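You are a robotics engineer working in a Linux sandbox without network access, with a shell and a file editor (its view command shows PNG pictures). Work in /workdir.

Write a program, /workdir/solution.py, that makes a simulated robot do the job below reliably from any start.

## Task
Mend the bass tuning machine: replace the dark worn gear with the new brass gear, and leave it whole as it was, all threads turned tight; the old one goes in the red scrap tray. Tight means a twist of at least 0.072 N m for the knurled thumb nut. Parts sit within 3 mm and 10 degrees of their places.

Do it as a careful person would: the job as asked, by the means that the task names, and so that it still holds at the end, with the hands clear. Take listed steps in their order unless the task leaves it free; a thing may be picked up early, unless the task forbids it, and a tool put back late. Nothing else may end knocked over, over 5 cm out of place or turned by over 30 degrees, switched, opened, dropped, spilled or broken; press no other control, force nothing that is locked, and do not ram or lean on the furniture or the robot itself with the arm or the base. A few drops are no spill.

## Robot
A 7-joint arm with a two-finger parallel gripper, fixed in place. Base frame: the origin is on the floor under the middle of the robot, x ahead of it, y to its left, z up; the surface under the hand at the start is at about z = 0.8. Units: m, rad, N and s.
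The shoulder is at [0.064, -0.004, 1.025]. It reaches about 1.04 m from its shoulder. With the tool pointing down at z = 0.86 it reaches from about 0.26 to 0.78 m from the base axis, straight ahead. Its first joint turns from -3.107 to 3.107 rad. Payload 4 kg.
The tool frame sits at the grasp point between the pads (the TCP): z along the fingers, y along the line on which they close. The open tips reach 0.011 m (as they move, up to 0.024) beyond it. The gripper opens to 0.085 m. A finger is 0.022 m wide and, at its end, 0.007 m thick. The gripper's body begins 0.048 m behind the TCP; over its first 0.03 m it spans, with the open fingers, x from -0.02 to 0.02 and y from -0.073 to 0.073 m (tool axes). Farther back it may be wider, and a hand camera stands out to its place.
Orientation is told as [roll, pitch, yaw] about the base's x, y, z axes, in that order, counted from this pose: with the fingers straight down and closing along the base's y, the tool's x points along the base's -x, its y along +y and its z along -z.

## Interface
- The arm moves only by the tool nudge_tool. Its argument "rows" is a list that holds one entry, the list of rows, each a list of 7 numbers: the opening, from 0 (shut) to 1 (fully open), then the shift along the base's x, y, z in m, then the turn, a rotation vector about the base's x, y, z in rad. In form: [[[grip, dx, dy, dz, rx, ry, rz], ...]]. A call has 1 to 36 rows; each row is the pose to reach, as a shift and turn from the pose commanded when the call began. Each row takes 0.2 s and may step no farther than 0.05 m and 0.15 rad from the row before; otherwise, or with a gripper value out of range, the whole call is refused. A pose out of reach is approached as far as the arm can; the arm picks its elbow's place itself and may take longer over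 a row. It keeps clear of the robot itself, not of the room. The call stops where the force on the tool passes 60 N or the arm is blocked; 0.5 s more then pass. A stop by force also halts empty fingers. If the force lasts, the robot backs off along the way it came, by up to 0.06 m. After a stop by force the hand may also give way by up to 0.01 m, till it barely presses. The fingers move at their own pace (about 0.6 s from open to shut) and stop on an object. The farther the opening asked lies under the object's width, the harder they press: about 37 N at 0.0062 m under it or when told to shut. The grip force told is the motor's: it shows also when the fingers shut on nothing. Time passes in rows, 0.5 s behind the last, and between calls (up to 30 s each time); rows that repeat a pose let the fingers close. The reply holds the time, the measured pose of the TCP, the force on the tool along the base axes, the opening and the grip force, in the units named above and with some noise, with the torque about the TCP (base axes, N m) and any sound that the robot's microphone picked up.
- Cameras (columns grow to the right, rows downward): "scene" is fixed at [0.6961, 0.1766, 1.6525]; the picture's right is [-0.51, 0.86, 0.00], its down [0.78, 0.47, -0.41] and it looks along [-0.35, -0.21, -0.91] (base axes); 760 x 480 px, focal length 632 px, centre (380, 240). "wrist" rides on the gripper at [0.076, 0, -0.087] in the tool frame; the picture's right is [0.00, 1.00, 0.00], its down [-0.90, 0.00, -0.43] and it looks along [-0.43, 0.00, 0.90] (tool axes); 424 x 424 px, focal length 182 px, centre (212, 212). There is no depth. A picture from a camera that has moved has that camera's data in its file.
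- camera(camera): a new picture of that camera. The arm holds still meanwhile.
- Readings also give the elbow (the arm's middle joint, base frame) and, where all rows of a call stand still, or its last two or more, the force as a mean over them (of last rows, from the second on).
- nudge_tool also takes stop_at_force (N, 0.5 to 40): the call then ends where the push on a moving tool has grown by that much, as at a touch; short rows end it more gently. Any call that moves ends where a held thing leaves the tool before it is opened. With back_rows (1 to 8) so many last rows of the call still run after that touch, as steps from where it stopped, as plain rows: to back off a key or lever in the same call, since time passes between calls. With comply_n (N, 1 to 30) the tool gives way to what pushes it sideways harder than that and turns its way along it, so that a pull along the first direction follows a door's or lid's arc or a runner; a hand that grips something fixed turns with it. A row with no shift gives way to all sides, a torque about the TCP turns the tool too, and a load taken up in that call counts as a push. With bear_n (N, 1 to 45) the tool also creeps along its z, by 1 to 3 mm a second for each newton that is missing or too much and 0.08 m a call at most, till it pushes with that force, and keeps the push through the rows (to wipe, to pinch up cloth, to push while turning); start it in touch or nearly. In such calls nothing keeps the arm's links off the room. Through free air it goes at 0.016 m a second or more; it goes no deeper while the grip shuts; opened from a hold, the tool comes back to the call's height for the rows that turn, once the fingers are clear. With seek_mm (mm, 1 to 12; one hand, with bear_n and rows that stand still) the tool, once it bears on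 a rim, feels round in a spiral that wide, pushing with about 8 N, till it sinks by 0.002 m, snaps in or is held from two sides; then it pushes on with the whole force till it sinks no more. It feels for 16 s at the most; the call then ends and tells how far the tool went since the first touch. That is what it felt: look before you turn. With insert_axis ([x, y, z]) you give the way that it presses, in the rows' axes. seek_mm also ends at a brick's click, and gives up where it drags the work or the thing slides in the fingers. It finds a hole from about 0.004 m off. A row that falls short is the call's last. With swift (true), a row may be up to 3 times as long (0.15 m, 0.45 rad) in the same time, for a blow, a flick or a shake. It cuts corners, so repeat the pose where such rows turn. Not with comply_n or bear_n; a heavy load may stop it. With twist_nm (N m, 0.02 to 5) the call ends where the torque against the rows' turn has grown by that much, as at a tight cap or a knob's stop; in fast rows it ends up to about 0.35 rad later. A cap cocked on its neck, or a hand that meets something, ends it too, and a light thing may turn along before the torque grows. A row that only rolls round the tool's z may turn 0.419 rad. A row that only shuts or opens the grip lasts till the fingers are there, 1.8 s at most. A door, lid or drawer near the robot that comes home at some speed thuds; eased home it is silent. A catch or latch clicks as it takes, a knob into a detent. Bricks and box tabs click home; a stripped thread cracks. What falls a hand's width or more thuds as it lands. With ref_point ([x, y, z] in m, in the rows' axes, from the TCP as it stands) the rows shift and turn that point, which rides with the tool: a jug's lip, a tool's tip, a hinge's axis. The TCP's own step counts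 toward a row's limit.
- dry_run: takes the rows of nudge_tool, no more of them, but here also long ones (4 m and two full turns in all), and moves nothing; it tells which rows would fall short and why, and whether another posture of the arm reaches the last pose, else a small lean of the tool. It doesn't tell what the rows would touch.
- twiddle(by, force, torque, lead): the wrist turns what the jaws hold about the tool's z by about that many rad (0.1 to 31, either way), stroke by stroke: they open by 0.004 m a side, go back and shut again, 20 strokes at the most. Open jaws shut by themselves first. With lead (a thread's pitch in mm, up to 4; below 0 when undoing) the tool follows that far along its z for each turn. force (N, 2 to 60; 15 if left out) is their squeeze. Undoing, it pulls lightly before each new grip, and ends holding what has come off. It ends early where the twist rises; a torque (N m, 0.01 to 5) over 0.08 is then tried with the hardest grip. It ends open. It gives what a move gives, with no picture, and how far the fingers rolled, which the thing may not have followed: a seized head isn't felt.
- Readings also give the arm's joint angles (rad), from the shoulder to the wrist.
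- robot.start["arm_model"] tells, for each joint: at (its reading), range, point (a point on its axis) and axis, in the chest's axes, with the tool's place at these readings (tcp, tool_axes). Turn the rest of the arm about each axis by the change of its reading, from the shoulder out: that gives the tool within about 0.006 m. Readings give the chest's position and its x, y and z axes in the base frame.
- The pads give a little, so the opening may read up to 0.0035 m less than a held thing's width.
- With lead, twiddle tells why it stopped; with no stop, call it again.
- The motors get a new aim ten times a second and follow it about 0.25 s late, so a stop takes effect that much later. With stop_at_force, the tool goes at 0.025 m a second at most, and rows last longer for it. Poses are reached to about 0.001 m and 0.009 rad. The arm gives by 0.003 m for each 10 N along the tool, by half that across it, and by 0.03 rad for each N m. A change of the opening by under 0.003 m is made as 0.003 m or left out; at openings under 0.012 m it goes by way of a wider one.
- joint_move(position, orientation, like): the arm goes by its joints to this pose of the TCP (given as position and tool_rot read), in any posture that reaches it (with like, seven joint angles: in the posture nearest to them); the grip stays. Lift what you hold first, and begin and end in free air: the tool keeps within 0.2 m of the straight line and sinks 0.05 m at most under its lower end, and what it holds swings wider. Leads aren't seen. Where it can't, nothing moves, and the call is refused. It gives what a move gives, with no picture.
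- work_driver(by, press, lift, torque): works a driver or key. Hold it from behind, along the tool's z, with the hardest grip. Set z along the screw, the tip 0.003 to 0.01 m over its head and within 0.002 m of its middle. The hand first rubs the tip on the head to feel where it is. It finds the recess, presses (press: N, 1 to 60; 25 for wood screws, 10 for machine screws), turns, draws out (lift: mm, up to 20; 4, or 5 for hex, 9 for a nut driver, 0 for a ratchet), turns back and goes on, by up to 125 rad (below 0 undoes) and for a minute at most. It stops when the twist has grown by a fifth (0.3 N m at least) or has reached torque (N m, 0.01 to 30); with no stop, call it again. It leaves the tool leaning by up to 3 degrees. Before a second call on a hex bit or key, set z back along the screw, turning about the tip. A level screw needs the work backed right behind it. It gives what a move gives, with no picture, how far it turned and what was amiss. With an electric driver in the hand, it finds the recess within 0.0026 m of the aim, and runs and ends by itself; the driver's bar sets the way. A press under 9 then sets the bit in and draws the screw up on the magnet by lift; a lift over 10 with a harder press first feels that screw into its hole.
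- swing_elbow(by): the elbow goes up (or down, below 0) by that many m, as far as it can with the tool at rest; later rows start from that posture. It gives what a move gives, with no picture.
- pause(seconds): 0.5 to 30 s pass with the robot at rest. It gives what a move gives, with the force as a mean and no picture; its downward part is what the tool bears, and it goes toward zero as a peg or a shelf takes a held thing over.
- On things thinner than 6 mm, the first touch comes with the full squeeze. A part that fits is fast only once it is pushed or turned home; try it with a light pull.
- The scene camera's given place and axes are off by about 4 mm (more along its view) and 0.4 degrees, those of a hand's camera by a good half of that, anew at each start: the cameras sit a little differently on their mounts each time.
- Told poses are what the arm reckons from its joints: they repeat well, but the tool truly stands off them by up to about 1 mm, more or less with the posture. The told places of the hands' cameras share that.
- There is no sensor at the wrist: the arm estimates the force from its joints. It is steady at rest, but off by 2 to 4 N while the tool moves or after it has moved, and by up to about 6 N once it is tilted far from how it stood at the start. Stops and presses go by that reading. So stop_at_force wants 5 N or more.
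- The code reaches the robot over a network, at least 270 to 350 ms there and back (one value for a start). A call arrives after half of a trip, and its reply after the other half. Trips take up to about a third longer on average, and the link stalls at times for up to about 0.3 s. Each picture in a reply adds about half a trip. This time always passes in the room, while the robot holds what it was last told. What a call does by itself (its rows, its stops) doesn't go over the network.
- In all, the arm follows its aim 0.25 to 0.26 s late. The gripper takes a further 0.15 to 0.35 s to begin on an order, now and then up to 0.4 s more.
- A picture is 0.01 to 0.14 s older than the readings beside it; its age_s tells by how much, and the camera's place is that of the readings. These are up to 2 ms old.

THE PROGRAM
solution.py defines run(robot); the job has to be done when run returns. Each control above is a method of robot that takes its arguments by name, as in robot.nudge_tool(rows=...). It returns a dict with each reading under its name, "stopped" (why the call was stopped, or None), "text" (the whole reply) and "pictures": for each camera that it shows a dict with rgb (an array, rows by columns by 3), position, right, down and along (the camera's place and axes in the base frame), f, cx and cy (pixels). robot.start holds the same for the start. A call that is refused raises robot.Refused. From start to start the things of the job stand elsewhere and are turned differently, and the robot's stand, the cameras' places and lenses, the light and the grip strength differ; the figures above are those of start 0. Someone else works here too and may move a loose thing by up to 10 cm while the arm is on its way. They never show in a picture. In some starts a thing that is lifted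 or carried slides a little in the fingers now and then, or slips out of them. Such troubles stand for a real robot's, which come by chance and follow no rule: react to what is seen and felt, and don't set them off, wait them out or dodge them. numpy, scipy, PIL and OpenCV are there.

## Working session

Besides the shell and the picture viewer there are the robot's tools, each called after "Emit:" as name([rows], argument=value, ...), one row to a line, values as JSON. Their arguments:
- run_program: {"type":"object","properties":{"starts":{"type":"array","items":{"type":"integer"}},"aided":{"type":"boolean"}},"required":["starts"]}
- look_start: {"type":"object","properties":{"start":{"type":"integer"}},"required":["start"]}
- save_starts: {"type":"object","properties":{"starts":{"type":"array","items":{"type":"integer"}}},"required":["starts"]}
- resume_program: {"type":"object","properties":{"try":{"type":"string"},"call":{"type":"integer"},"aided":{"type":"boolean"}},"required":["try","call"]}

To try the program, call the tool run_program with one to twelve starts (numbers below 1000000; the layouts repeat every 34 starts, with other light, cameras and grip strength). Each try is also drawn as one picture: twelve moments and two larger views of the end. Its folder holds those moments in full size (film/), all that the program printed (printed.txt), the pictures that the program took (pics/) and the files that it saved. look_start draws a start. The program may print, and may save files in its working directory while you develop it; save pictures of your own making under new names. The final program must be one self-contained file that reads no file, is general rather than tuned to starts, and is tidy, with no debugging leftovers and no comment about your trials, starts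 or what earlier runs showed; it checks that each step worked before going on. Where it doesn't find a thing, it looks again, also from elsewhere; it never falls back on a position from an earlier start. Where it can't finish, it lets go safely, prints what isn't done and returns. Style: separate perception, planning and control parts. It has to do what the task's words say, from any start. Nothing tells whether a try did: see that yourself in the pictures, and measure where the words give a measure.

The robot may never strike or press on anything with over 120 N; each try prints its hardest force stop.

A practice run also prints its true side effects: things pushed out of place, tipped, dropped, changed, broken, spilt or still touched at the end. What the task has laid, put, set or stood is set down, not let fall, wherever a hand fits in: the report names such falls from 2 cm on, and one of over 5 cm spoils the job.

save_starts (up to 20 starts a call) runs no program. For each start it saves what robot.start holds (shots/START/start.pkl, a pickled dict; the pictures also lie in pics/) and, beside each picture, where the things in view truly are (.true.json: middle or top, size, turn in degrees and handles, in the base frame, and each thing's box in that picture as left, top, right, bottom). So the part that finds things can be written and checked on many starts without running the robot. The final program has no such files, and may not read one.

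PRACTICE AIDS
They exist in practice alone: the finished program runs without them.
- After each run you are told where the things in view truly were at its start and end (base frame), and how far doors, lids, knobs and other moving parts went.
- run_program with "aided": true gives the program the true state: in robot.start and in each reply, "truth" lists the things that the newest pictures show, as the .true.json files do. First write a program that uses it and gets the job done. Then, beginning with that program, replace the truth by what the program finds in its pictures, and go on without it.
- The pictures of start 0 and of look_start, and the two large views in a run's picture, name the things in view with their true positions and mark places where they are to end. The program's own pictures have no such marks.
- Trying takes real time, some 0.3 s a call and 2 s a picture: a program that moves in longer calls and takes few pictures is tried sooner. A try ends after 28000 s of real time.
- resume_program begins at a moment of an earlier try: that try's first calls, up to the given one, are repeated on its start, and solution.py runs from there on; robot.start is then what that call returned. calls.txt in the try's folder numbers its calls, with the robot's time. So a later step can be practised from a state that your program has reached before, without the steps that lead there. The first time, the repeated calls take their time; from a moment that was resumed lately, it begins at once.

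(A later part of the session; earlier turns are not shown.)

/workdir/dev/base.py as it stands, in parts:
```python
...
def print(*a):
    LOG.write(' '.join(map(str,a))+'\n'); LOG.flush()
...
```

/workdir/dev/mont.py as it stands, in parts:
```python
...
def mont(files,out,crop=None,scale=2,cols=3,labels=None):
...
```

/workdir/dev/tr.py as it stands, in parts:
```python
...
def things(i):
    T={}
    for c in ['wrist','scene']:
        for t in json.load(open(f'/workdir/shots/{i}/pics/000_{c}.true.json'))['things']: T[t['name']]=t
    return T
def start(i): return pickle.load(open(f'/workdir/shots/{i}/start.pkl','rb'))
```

View /workdir/view/a.png

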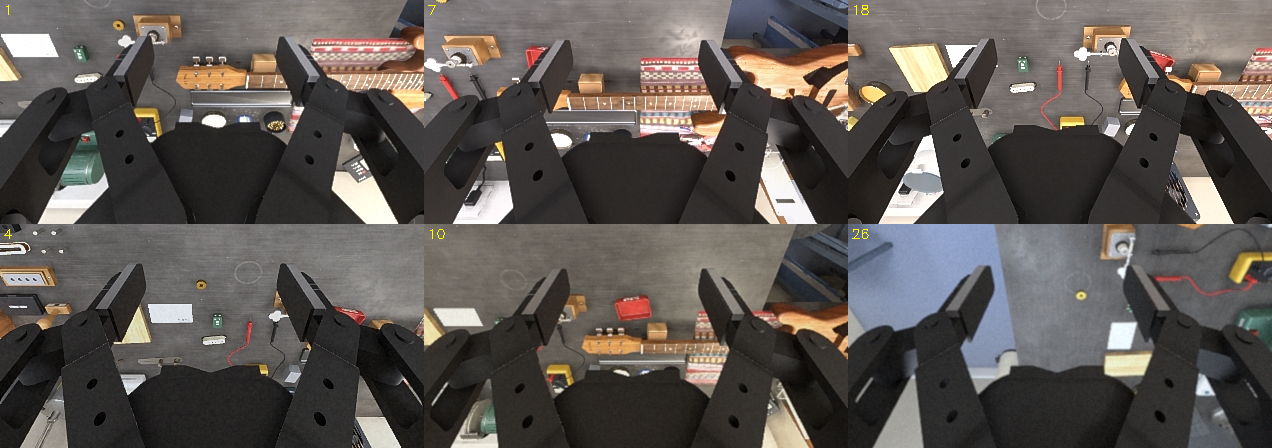

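```bash
cd /workdir; ls -la . dev runs shots | head -120; cat dev/aided.py
```

```text
.:
total 44
drwxr-xr-x  8 agent agent 4096 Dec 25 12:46 .
drwxr-xr-x 22 root  root  4096 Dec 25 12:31 ..
drwxr-xr-x  2 agent agent 4096 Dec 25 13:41 dev
drwxr-xr-x  2 agent agent 4096 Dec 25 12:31 pics
drwxr-xr-x 16 agent agent 4096 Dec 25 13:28 runs
drwxr-xr-x 36 agent agent 4096 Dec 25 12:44 shots
-rw-r--r--  1 agent agent 9407 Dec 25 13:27 solution.py
drwxr-xr-x  3 agent agent 4096 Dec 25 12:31 start0
drwxr-xr-x  2 agent agent 4096 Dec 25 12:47 view

dev:
total 52
drwxr-xr-x 2 agent agent 4096 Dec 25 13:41 .
drwxr-xr-x 8 agent agent 4096 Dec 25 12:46 ..
-rw-r--r-- 1 agent agent 9407 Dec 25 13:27 aided.py
-rw-r--r-- 1 agent agent 2739 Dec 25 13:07 base.py
-rw-r--r-- 1 agent agent 3099 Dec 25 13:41 fit1.py
-rw-r--r-- 1 agent agent 1175 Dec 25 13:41 fit2.py
-rw-r--r-- 1 agent agent  887 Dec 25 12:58 geo.py
-rwxr-xr-x 1 agent agent  165 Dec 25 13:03 lg.sh
-rw-r--r-- 1 agent agent  677 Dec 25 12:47 mont.py
-rw-r--r-- 1 agent agent  789 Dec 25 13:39 slide.py
-rw-r--r-- 1 agent agent  282 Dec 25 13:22 tr.py

runs:
total 64
drwxr-xr-x 16 agent agent 4096 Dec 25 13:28 .
drwxr-xr-x  8 agent agent 4096 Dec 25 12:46 ..
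drwxr-xr-x  4 agent agent 4096 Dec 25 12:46 003_start0
drwxr-xr-x  4 agent agent 4096 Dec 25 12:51 004_start0
drwxr-xr-x  4 agent agent 4096 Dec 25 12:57 005_start0
drwxr-xr-x  4 agent agent 4096 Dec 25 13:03 006_start0
drwxr-xr-x  4 agent agent 4096 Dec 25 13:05 007_start3
drwxr-xr-x  4 agent agent 4096 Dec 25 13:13 008_start0
drwxr-xr-x  4 agent agent 4096 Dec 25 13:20 009_start0
drwxr-xr-x  4 agent agent 4096 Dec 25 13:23 010_start18
drwxr-xr-x  4 agent agent 4096 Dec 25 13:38 011_start1
drwxr-xr-x  4 agent agent 4096 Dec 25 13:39 011_start10
drwxr-xr-x  4 agent agent 4096 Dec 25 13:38 011_start18
drwxr-xr-x  4 agent agent 4096 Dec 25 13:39 011_start26
drwxr-xr-x  4 agent agent 4096 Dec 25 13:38 011_start4
drwxr-xr-x  4 agent agent 4096 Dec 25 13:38 011_start7

shots:
total 144
drwxr-xr-x 36 agent agent 4096 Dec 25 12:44 .
drwxr-xr-x  8 agent agent 4096 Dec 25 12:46 ..
drwxr-xr-x  3 agent agent 4096 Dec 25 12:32 0
drwxr-xr-x  3 agent agent 4096 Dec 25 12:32 1
drwxr-xr-x  3 agent agent 4096 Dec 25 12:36 10
drwxr-xr-x  3 agent agent 4096 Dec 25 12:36 11
drwxr-xr-x  3 agent agent 4096 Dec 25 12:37 12
drwxr-xr-x  3 agent agent 4096 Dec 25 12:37 13
drwxr-xr-x  3 agent agent 4096 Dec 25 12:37 14
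drwxr-xr-x  3 agent agent 4096 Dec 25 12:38 15
drwxr-xr-x  3 agent agent 4096 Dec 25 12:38 16
drwxr-xr-x  3 agent agent 4096 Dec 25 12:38 17
drwxr-xr-x  3 agent agent 4096 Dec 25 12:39 18
drwxr-xr-x  3 agent agent 4096 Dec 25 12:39 19
drwxr-xr-x  3 agent agent 4096 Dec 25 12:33 2
drwxr-xr-x  3 agent agent 4096 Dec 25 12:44 20
drwxr-xr-x  3 agent agent 4096 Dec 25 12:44 21
drwxr-xr-x  3 agent agent 4096 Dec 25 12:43 22
drwxr-xr-x  3 agent agent 4096 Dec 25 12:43 23
drwxr-xr-x  3 agent agent 4096 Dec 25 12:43 24
drwxr-xr-x  3 agent agent 4096 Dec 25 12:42 25
drwxr-xr-x  3 agent agent 4096 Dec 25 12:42 26
drwxr-xr-x  3 agent agent 4096 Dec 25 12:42 27
drwxr-xr-x  3 agent agent 4096 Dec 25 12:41 28
drwxr-xr-x  3 agent agent 4096 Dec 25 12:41 29
drwxr-xr-x  3 agent agent 4096 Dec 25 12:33 3
drwxr-xr-x  3 agent agent 4096 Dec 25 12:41 30
drwxr-xr-x  3 agent agent 4096 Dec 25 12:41 31
drwxr-xr-x  3 agent agent 4096 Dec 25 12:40 32
drwxr-xr-x  3 agent agent 4096 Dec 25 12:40 33
drwxr-xr-x  3 agent agent 4096 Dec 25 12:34 4
drwxr-xr-x  3 agent agent 4096 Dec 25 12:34 5
drwxr-xr-x  3 agent agent 4096 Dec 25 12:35 6
drwxr-xr-x  3 agent agent 4096 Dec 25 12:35 7
drwxr-xr-x  3 agent agent 4096 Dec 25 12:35 8
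drwxr-xr-x  3 agent agent 4096 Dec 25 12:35 9
import numpy as np, cv2, pickle
from scipy.spatial.transform import Rotation as Rot
LOG=open('log.txt','w'); SHOTS=[]
def log(*a): LOG.write(' '.join(map(str,a))+'\n'); LOG.flush()
R0=np.diag([-1.,1.,-1.]); SH=np.array([0.06,0,1.025])
def wrap(a,p=2*np.pi): return (a+p/2)%p-p/2
def orient(yaw,lean): return Rot.from_rotvec([lean[0],lean[1],0])*Rot.from_rotvec([0,0,yaw])
def azim(p): return np.arctan2(p[1]-SH[1],p[0]-SH[0])
def lean_for(p):
    a=azim(p)
    for t in np.arange(0,0.6,0.01):
        lean=t*np.array([np.sin(a),-np.cos(a)])
        w=np.array(p)+orient(0,lean).apply([0,0,0.31])
        if np.linalg.norm(w-SH)<0.722: break
    return lean
class Lost(Exception): pass
class Arm:
    def __init__(s,r):
        s.r=r; s.last=r.start; s.open=0.085; s.held=None; s.sync()
    @property
    def pos(s): return np.array(s.last['position'],float)
    def sync(s):
        s.p=s.pos; R=Rot.from_euler('xyz',s.last['tool_rot']); z=R.apply([0,0,1.]); ax=np.cross([0,0,1.],z); n=np.linalg.norm(ax)
        s.lean=(ax*(np.arcsin(n)/n if n>1e-9 else 1))[:2]
        yaw=(orient(0,s.lean).inv()*R).as_rotvec()[2]; q7=s.last['joint angles'][6]; mid=azim(s.p)+np.pi
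        s.yaw=mid+q7+wrap(yaw-mid-q7); s.k=1
    def note(s,tag):
        l=s.last; log(tag,'t',l['time'],l['position'],l['tool_rot'],'F',l['wrist_force'],'w',l['gripper_width'],l['grasp_force'],'q7',l['joint angles'][6],l['stopped'] or '',l.get('sound',''))
    def move(s,p=None,yaw=None,lean=None,opening=None,step=0.035,hold=0,tag='move',**kw):
        p=s.p if p is None else np.array(p,float); lean=s.lean if lean is None else np.array(lean,float)
        if yaw is None: yaw=s.yaw
        else:
            mid=azim(p)+np.pi; yaw=mid+wrap(yaw-mid)
        if opening is not None: s.open=opening
        p0,y0,l0=s.p,s.yaw,s.lean
        n=int(max(1,np.ceil(np.linalg.norm(p-p0)/step),np.ceil((abs(yaw-y0)+np.linalg.norm(lean-l0))/0.14)))
        fr=[k/n for k in range(1,n+1)]+[1]*hold
        chunk=36 if abs(yaw-y0)<2.5 else 18
        for i in range(0,len(fr),chunk):
            base=orient(s.yaw,s.lean).inv()
            rows=[[s.open/0.085,*(p0+f*(p-p0)-s.p),*(orient(y0+f*(yaw-y0),l0+f*(lean-l0))*base).as_rotvec()] for f in fr[i:i+chunk]]
            s.last=s.r.nudge_tool(rows=[np.array(rows).tolist()],**kw); s.note(tag)
            f=fr[i:i+chunk][-1]; s.p,s.yaw,s.lean=p0+f*(p-p0),y0+f*(yaw-y0),l0+f*(lean-l0)
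            if s.last['stopped'] or 'bear_n' in kw: s.sync(); break
            s.k=min(s.k+1,4); s.p=s.p+(s.pos-s.p)/s.k
        if s.held and s.last['gripper_width']<s.held-0.003:
            s.held=None; raise Lost()
        return s.last['stopped']
    def go(s,p,yaw=None,**kw): return s.move(p,yaw,lean_for(p),**kw)
    def call(s,name,**kw):
        s.last=getattr(s.r,name)(**kw); s.sync(); s.note(name); log('    rolled',s.last.get('fingers rolled')); return s.last
    def shot(s,tag,cam='wrist'):
        r=s.r.camera(camera=cam)
        for t in r['truth']: TR[t['name']]=t
        SHOTS.append(dict(tag=tag,pic=r['pictures'][cam],pos=s.last['position'],rot=s.last['tool_rot'],w=s.last['gripper_width'],truth={t['name']:t for t in r['truth']}))
        log('  SHOT',tag,[(k,TR[n]['centre'],TR[n]['yaw'],TR[n]['tilt']) for k,n in NAMES.items() if n in TR])
TR={}
NAMES=dict(old='dark worn gear',new='new brass gear',washer='white thrust washer',nut='knurled thumb nut',tray='red scrap tray')
W=dict(old=0.0275,new=0.0275,washer=0.0189,nut=0.0179); H=dict(old=.009,new=.009,washer=.006,nut=.011); SEAT=dict(old=.844,new=.844,washer=.853,nut=.859)
LIFT=dict(old=.026,new=.026,washer=.0256,nut=.026)
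def tp(k): return np.array(TR[NAMES[k]]['centre'])
def U(a): return np.array([np.cos(a),np.sin(a)])
def over(a,xy,z,yaw,tag,**kw):
    a.go([*(np.array(xy[:2])+0.076*U(yaw)),z-0.087],yaw,**kw); a.shot(tag)
def run(robot):
    try: job(robot)
    finally: pickle.dump(SHOTS,open('shots.pkl','wb'))
def job(robot):
    a=Arm(robot)
    for t in robot.start['truth']: TR[t['name']]=t
    m=tp('old')[:2]; th=np.radians(TR[NAMES['old']]['yaw']+90); Y=th+np.pi
    M=lambda u,v: m+u*U(th)+v*U(th+np.pi/2)
    sgn=np.sign(a.yaw-azim(a.p)-np.pi)
    a.go([*a.p[:2],1.05]); a.go([*M(-0.08,0),1.0],Y+sgn*np.pi/2)
    over(a,m,0.99,Y+sgn*np.pi/2,'mo1'); a.go([*m,0.905]); a.shot('mq1')
    a.go([*m,0.905],Y-sgn*np.pi/2); a.shot('mq2'); over(a,m,0.99,Y-sgn*np.pi/2,'mo2')
    over(a,m,0.99,Y,'mo0'); a.go([*M(-0.12,0),1.0],Y); a.shot('wide'); a.go([*m,0.905],Y); a.shot('mq0')
    a.move(opening=0.008,hold=4); a.move([*m,0.888],step=0.001,stop_at_force=5,tag='TOUCH'); a.move([*m,0.905]); a.move(opening=0.028,hold=2)
    def spot():
        c=[M(u,v) for u in (-0.10,-0.13,-0.16) for v in np.arange(-0.15,0.16,0.03)]
        def cost(p): return np.linalg.norm(p-m)+10*max(0,0.12-np.linalg.norm(p-tp('tray')[:2]))+sum(10*max(0,0.07-np.linalg.norm(p-tp(k)[:2])) for k in W)
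        return min(c,key=cost)
    def grip(k):
        a.move(opening=W[k]-0.007,hold=4,tag='GRIP'); a.held=W[k] if a.last['grasp_force']>5 else None
        if not a.held: raise Lost()
    def release(k,extra=0.01): a.held=None; a.move(opening=W[k]+extra,hold=3,tag='REL')
    def park(k,p=None):
        lean=a.lean.copy() if np.linalg.norm(a.lean)>0.03 else np.zeros(2)
        p=spot(); a.move([*p,0.905]); a.shot('prepark_'+k); a.move([*p,0.834],lean=lean); a.move([*p,0.815],step=0.001,stop_at_force=5,tag='DOWN'); release(k); a.move([*p,0.905])
    def pick(k):
        while True:
            a.go([*a.p[:2],0.905],opening=W[k]+0.012)
            p=tp(k); over(a,p,0.99,azim(p)+np.pi,'far_'+k); p=tp(k)
            if TR[NAMES[k]]['tilt']%180>10 and TR[NAMES[k]]['tilt']%180<170 or p[2]>0.812: log('ODD POSE'); raise SystemExit
            yaw=Y if k in('nut','washer') else Y+wrap(np.radians(TR[NAMES[k]]['yaw'])-Y,np.pi/2)
            lean=lean_for([*p[:2],0.85]); far=np.linalg.norm(lean)>0
            if far: yaw=azim(p)+np.pi
            d=p[:2]-M(0.02,-0.08)
            if np.linalg.norm(d)<0.075:
                far=True; ang=np.arctan2(d[1],d[0]); yaw=ang; lean=-0.2*np.array([np.sin(ang),-np.cos(ang)])
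            ax=orient(0,lean).apply([0,0,1.]); g=np.array([*p[:2],0.8+0.011*np.sin(np.linalg.norm(lean))])+ax*LIFT[k]
            a.move(g+ax*0.08,yaw,lean) if np.linalg.norm(lean_for(g+ax*0.08))<=np.linalg.norm(lean) else a.go(g+ax*0.08,yaw)
            a.move(g+ax*0.02,yaw,lean); a.shot('pre_'+k)
            if np.linalg.norm(tp(k)-p)>0.003: log('MOVED'); continue
            a.move(g,step=0.002,stop_at_force=6); grip(k); a.shot('grip_'+k); a.move(g+ax*0.02,step=0.01); a.shot('hand_'+k); a.move([*(g+ax*0.08)[:2],0.905])
            if not far: return
            park(k)
    def take(k):
        if np.linalg.norm(tp(k)[:2]-m)>0.003: return pick(k)
        a.go([*a.p[:2],0.905],opening=W[k]+0.01); a.move([*m,0.905],Y,[0,0]); a.shot('stack_'+k)
        a.move([*m,SEAT[k]+LIFT[k]+0.006],step=0.01); a.move([*m,SEAT[k]+LIFT[k]],step=0.002,stop_at_force=6)
        if k=='nut':
            for i in range(6):
                r=a.call('twiddle',by=-25.,lead=-0.8,force=20)
                if r['stopped']: break
            a.open=W[k]-0.007; a.held=W[k]
        else: grip(k)
        a.move([*a.p[:2],0.905],step=0.004); a.move(yaw=Y,lean=[0,0]); a.shot('lifted_'+k)
    def retry(f):
        for i in range(4):
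            try: return f()
            except Lost:
                log('LOST'); a.call('pause',seconds=1); a.shot('lost'); a.shot('lostscene','scene'); a.go([*a.p[:2],0.93],opening=0.085); a.shot('lost2')
    def scrap():
        take('old'); t=tp('tray'); over(a,t[:2]-0.02*U(th),1.0,Y,'tray'); t=tp('tray'); ty=np.radians(TR[NAMES['tray']]['yaw'])
        p=t[:2]; deep=True
        if (p-m)@U(th)>0.045:
            cs=[p+i*0.029*U(ty)+j*0.0175*U(ty+np.pi/2) for i in(-1,1) for j in (-1,1)]; p=min(cs,key=lambda q:q@U(th)); deep=False
        a.go([*p,0.90],Y); a.shot('pretray'); ln=lean_for([*p,0.86]); p=p-0.024*orient(0,ln).apply([0,0,-1.])[:2]
        a.move([*p,0.865],lean=ln); a.move([*p,0.82 if deep else 0.8455],step=0.001,stop_at_force=5,tag='DOWN'); release('old',0.006); a.move([*p,0.865]);  a.go([*p,0.905]); over(a,t[:2]-0.02*U(th),1.0,Y,'tray2')
    def fit(k):
        if np.linalg.norm(tp(k)[:2]-m)<0.003: return
        pick(k); a.move([*M(-0.06,0),0.905],Y,[0,0]); a.shot('carry_'+k); a.move([*m,0.902]); a.shot('above_'+k)
        seat=SEAT[k]+LIFT[k]+(0.005 if k=='nut' else 0)
        for i in range(3):
            a.move([*(m if i==0 else a.p[:2]),seat-0.004],step=0.001,stop_at_force=6,tag='INS')
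            if a.p[2]<seat+0.002: break
            a.move(hold=1,bear_n=8,seek_mm=3,tag='SEEK'); a.shot('seek_'+k)
        if k=='nut':
            a.held=None
            for i in range(6):
                r=a.call('twiddle',by=25.,lead=0.8,force=20,torque=0.17)
                if r['stopped']: break
            a.open=0.028
        else: release(k)
        a.move([*a.p[:2],0.905],step=0.01); a.shot('fitted_'+k)
    try:
        retry(lambda:(take('nut'),park('nut')))
        retry(lambda:(take('washer'),park('washer')))
        retry(scrap)
        for k in ('new','washer','nut'): retry(lambda:fit(k))
    except SystemExit: return
    a.move([*m,0.905],Y,[0,0],opening=0.008,hold=4); a.move([*m,0.888],step=0.001,stop_at_force=5,tag='TOUCH'); a.move([*m,0.905]); over(a,m,0.99,Y,'endo',opening=0.085)
    a.go([*M(-0.2,-0.1),1.05]); a.shot('end','scene')
```

```bash
cd /workdir/dev; for f in geo.py mont.py tr.py fit2.py slide.py lg.sh; do echo "=== $f"; cat $f; done
```

```text
=== geo.py
import numpy as np, cv2, pickle
def project(pic,P):
    d=np.asarray(P,float)-pic['position']
    z=d@pic['along']
    return np.stack([pic['cx']+pic['f']*(d@pic['right'])/z, pic['cy']+pic['f']*(d@pic['down'])/z],-1)
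def rect(pic,c,z,half,res,yaw=0,off=-0.5):
    n=int(round(half/res)); g=np.arange(-n,n+1)*res
    A,B=np.meshgrid(-g,-g,indexing='ij')
    cs,sn=np.cos(yaw),np.sin(yaw)
    P=np.stack([c[0]+cs*A-sn*B,c[1]+sn*A+cs*B,np.full_like(A,z)],-1)
    uv=project(pic,P).astype(np.float32)+off
    return cv2.remap(pic['rgb'],uv[...,0],uv[...,1],cv2.INTER_CUBIC)[...,::-1].copy()
def grid(im,res,step=0.005):
    n=im.shape[0]//2; k=step/res
    for i in range(-int(n/k),int(n/k)+1):
        for j in range(-int(n/k),int(n/k)+1):
            cv2.circle(im,(int(round(n+i*k)),int(round(n+j*k))),2 if (i==0 or j==0) else 1,(255,0,0) if (i%2 or j%2) else (0,0,255),-1)
    return im
=== mont.py
import sys,cv2,numpy as np
def mont(files,out,crop=None,scale=2,cols=3,labels=None):
    ims=[]
    for k,f in enumerate(files):
        im=cv2.imread(f) if isinstance(f,str) else f
        if crop: im=im[crop[1]:crop[3],crop[0]:crop[2]]
        im=cv2.resize(im,None,fx=scale,fy=scale,interpolation=cv2.INTER_CUBIC if scale>=1 else cv2.INTER_AREA)
        lab=labels[k] if labels else (f.split('/')[-1][:12] if isinstance(f,str) else str(k))
        cv2.putText(im,str(lab),(3,14),0,0.45,(0,255,255),1)
        ims.append(im)
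    while len(ims)%cols: ims.append(np.zeros_like(ims[0]))
    cv2.imwrite(out,np.vstack([np.hstack(ims[i:i+cols]) for i in range(0,len(ims),cols)]))
=== tr.py
import json,pickle,numpy as np
def things(i):
    T={}
    for c in ['wrist','scene']:
        for t in json.load(open(f'/workdir/shots/{i}/pics/000_{c}.true.json'))['things']: T[t['name']]=t
    return T
def start(i): return pickle.load(open(f'/workdir/shots/{i}/start.pkl','rb'))
=== fit2.py
from fit1 import *
np.set_printoptions(precision=2,suppress=True,linewidth=200)
D=np.array([.030,.023,.843,.0275,.840,.0325,.0585,.806])
for r in sorted(glob.glob('/workdir/runs/011*')):
    S={s['tag']:s for s in pickle.load(open(r+'/shots.pkl','rb'))}
    T=S['mo1']['truth']['dark worn gear']; m0=np.array([*T['centre'][:2],np.radians(T['yaw']+90)])
    pics=[S[t]['pic'] for t in('mo1','mo2','mo0')]; Fs=[wood(p) for p in pics]
    x=np.r_[m0,np.zeros(8),D]
    for rng in (.004,.003,.002,.002):
        P,N=world(model(x[11:]),x[:3]); ob=[edges(p,F,P,N,x[3:11],rng) for p,F in zip(pics,Fs)]
        def res(x):
            P,N=world(model(x[11:]),x[:3])
            return np.r_[np.concatenate([((proj(p,P,x[3:11])-e)*n).sum(1)[ok] for p,(e,n,ok) in zip(pics,ob)])/0.3, x[3:6]/.002,x[6:9]/.004,x[9]/.1,x[10]/.05,(x[11:]-D)/np.array([1,1,.01,1,.01,1,1,.01])/.002]
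        s=least_squares(res,x,loss='soft_l1',x_scale=1e-3); x=s.x
    print(r[-7:],[p['f'] for p in pics],[np.round(p['position'][2],3) for p in pics],'dm',(x[:3]-m0)*1e3,'t',x[3:6]*1e3,'r',x[6:9]*1e3,'k %.3f f %.3f'%(x[9],x[10]),'D',x[[11,12,14,16,17]]*1e3,'med res %.2f'%(np.median(abs(s.fun[:-16]))*.3))
=== slide.py
import sys,glob,pickle,numpy as np
from scipy.spatial.transform import Rotation as Rot
N=dict(old='dark worn gear',new='new brass gear',washer='white thrust washer',nut='knurled thumb nut')
for r in sorted(sum([glob.glob(f'/workdir/runs/{p}*') for p in sys.argv[1:]],[])):
    out=[]
    for s in pickle.load(open(r+'/shots.pkl','rb')):
        t=s['tag'].split('_')
        if t[0] in('hand','carry','above','lifted','prepark') and N[t[1]] in s['truth']:
            T=s['truth'][N[t[1]]]; d=Rot.from_euler('xyz',s['rot']).inv().apply(np.array(T['centre'])-s['pos'])*1e3
            nom=dict(old=-21.5,new=-21.5,washer=-22.6,nut=-20.5)[t[1]]; d[2]-=nom
            if np.abs(d).max()>1.6 or 3<T['tilt']%180<177: out.append(f"{s['tag']}{np.round(d,1)}t{T['tilt']}")
    print(r[14:],*out)
=== lg.sh
#!/bin/bash
cut -c1-260 runs/$1*/log.txt | grep -v "^     {.*joints allow" | sed 's/stop stopped in row/STOP/; s/: the force.*//; s/stop None//; s/(.dark[^)]*), //'
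```

```bash
cd /workdir/dev; cat fit1.py; python - <<'E'
from tr import *
from mont import mont
for g in range(3):
    ids=list(range(g*12,min(34,g*12+12)))
    mont([f'/workdir/shots/{i}/pics/000_scene.png' for i in ids],f'/workdir/view/sc{g}.png',scale=0.66,cols=3,labels=ids)
s=start(0); print(s.keys()); print(s['pictures']['wrist'].keys())
T=things(0)
for k,v in T.items(): print(k,v)
E
```

```text
import sys,glob,pickle,numpy as np,cv2
from scipy.optimize import least_squares
from scipy.ndimage import map_coordinates
from scipy.spatial.transform import Rotation as Rot
def proj(pic,P,c):
    A=np.array([pic['right'],pic['down'],pic['along']])
    q=Rot.from_rotvec(c[3:6]).apply((P-pic['position'])@A.T-c[:3])
    n=q[:,:2]/q[:,2:]; r2=(n**2).sum(1,keepdims=True)
    return n*(1+c[6]*r2)*pic['f']*(1+c[7])+[pic['cx']-.5,pic['cy']-.5]
def wood(pic):
    im=pic['rgb'].astype(np.float32); med=np.median(im[:250].reshape(-1,3),0); im*=med.mean()/med
    return im[...,0]-im[...,2]
# d: plate half v, plate front u, plate z, block half u, block z, base half u, base half v, base z
D0=np.array([.030,.023,.843,.027,.840,.031,.0575,.806])
def model(d):
    L=[]
    def seg(a,b,n,z,N=10):
        for t in np.linspace(0,1,N): L.append([*(np.array(a)*(1-t)+np.array(b)*t),z,*n])
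    for s in(-1,1):
        seg((-.016,s*d[0]),(.008,s*d[0]),(0,s),d[2])
        seg((-.024,s*d[6]),(.004 if s<0 else .024,s*d[6]),(0,-s),d[7])
        seg((-d[5],s*.047),(-d[5],s*.054),(1,0),d[7],3)
    seg((d[5],.047),(d[5],.054),(-1,0),d[7],3)
    seg((-d[1],-.024),(-d[1],.024),(-1,0),d[2],16)
    seg((-d[3],-.032),(-d[3],.032),(1,0),d[4],16)
    return np.array(L)
def world(L,m):
    c,s=np.cos(m[2]),np.sin(m[2]); R=np.array([[c,s],[-s,c]])
    return np.c_[L[:,:2]@R+m[:2],L[:,2]],np.c_[L[:,3:]@R,np.zeros(len(L))]
def edges(pic,F,P,N,c,rng):
    t=np.arange(-rng,rng+1e-9,0.0002)
    uv=proj(pic,(P[:,None]+t[None,:,None]*N[:,None]).reshape(-1,3),c)
    pr=map_coordinates(F,uv.T[::-1],order=1).reshape(len(P),-1)
    from scipy.ndimage import gaussian_filter1d
    g=gaussian_filter1d(pr,3,axis=1,order=1,mode='nearest'); k=g.argmax(1).clip(1,len(t)-2); i=np.arange(len(P))
    a,b,cc=g[i,k-1],g[i,k],g[i,k+1]; dt=t[k]+0.0002*np.clip(0.5*(a-cc)/(a-2*b+cc-1e-9),-1,1)
    E=P+dt[:,None]*N; T=np.c_[-N[:,1],N[:,0],N[:,2]]
    e=proj(pic,E,c); tt=proj(pic,E+1e-4*T,c)-e; n=np.c_[tt[:,1],-tt[:,0]]; n/=np.linalg.norm(n,axis=1,keepdims=True)
    return e,n,b>1.5
if __name__=='__main__':
  for r in sorted(glob.glob('/workdir/runs/011*')):
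    S={s['tag']:s for s in pickle.load(open(r+'/shots.pkl','rb'))}
    T=S['mo1']['truth']['dark worn gear']; m0=np.array([*T['centre'][:2],np.radians(T['yaw']+90)])
    pics=[S[t]['pic'] for t in('mo1','mo2','mo0')]; Fs=[wood(p) for p in pics]
    x=np.r_[m0,np.zeros(8),D0]
    for rng in (.004,.003,.002,.002):
        P,N=world(model(x[11:]),x[:3]); ob=[edges(p,F,P,N,x[3:11],rng) for p,F in zip(pics,Fs)]
        def res(x):
            P,N=world(model(x[11:]),x[:3])
            return np.r_[np.concatenate([((proj(p,P,x[3:11])-e)*n).sum(1)[ok] for p,(e,n,ok) in zip(pics,ob)])/0.3, x[3:6]/.002,x[6:9]/.004,x[9]/.1,x[10]/.0001,(x[11:]-D0)/np.array([1,1,.01,1,.01,1,1,.01])/.002]
        s=least_squares(res,x,loss='soft_l1',x_scale=1e-3); x=s.x
    np.set_printoptions(precision=2,suppress=True,linewidth=200)
    print(r[-7:],'dm',(x[:3]-m0)*1e3,'t',x[3:6]*1e3,'r',x[6:9]*1e3,'k %.3f'%x[9],'D',x[[11,12,14,16,17]]*1e3,'med res %.2f'%(np.median(abs(s.fun[:-16]))*.3))
dict_keys(['stopped', 'text', 'time', 'position', 'tool_rot', 'wrist_force', 'moment', 'gripper_width', 'grasp_force', 'joint angles', 'elbow', 'chest position', 'chest axes', 'pictures', 'arm_model'])
dict_keys(['position', 'right', 'down', 'along', 'f', 'cx', 'cy', 'age_s', 'rgb'])
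new brass gear {'name': 'new brass gear', 'centre': [0.499, -0.084, 0.805], 'size': [0.028, 0.028, 0.009], 'yaw': 79.0, 'tilt': 0, 'foot_top_z': [0.8, 0.809], 'box': [285, 282, 305, 303]}
white thrust washer {'name': 'white thrust washer', 'centre': [0.565, -0.03, 0.856], 'size': [0.019, 0.019, 0.006], 'yaw': -90.0, 'tilt': 0, 'foot_top_z': [0.853, 0.859], 'box': [289, 336, 304, 348]}
knurled thumb nut {'name': 'knurled thumb nut', 'centre': [0.565, -0.03, 0.864], 'size': [0.018, 0.018, 0.011], 'yaw': -90.0, 'tilt': 0, 'foot_top_z': [0.859, 0.87], 'box': [288, 330, 303, 346]}
dark worn gear {'name': 'dark worn gear', 'centre': [0.565, -0.03, 0.848], 'size': [0.028, 0.028, 0.009], 'yaw': -90.0, 'tilt': 0, 'foot_top_z': [0.844, 0.853], 'box': [287, 331, 307, 353]}
scrap {'name': 'scrap', 'top': [0.572, 0.146, 0.804], 'size': [0.094, 0.069], 'yaw': -122.0}
third tuning peg {'name': 'third tuning peg', 'centre': [0.648, 0.067, 0.833], 'moves': 'turns', 'axis': [-1.0, 0.0, 0.0], 'pivot': [0.66, 0.067, 0.833], 'now': -0.0, 'shut_open': [0.0, 360.0], 'box': [317, 431, 334, 452]}
second tuning peg {'name': 'second tuning peg', 'centre': [0.648, 0.101, 0.833], 'moves': 'turns', 'axis': [-1.0, 0.0, 0.0], 'pivot': [0.66, 0.101, 0.833], 'now': -0.0, 'shut_open': [0.0, 360.0], 'box': [340, 445, 357, 467]}
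red scrap tray {'name': 'red scrap tray', 'centre': [0.572, 0.146, 0.81], 'size': [0.1, 0.075, 0.02], 'yaw': -122.0, 'tilt': 0, 'foot_top_z': [0.8, 0.82], 'box': [369, 376, 453, 471]}
first tuning peg {'name': 'first tuning peg', 'centre': [0.648, 0.135, 0.833], 'moves': 'turns', 'axis': [-1.0, 0.0, 0.0], 'pivot': [0.66, 0.135, 0.833], 'now': -0.0, 'shut_open': [0.0, 360.0], 'box': [364, 460, 381, 480]}
black test probe {'name': 'black test probe', 'centre': [0.695, -0.07, 0.806], 'size': [0.014, 0.014, 0.11], 'yaw': -90.0, 'tilt': 91, 'foot_top_z': [0.798, 0.815], 'box': [191, 382, 244, 458]}
red test probe {'name': 'red test probe', 'centre': [0.695, -0.15, 0.806], 'size': [0.014, 0.014, 0.11], 'yaw': -90.0, 'tilt': 91, 'foot_top_z': [0.798, 0.815], 'box': [142, 352, 196, 425]}
nine volt battery {'name': 'nine volt battery', 'centre': [0.648, -0.25, 0.808], 'size': [0.048, 0.026, 0.017], 'yaw': 180.0, 'tilt': 0, 'foot_top_z': [0.8, 0.817], 'box': [115, 302, 153, 339]}
```

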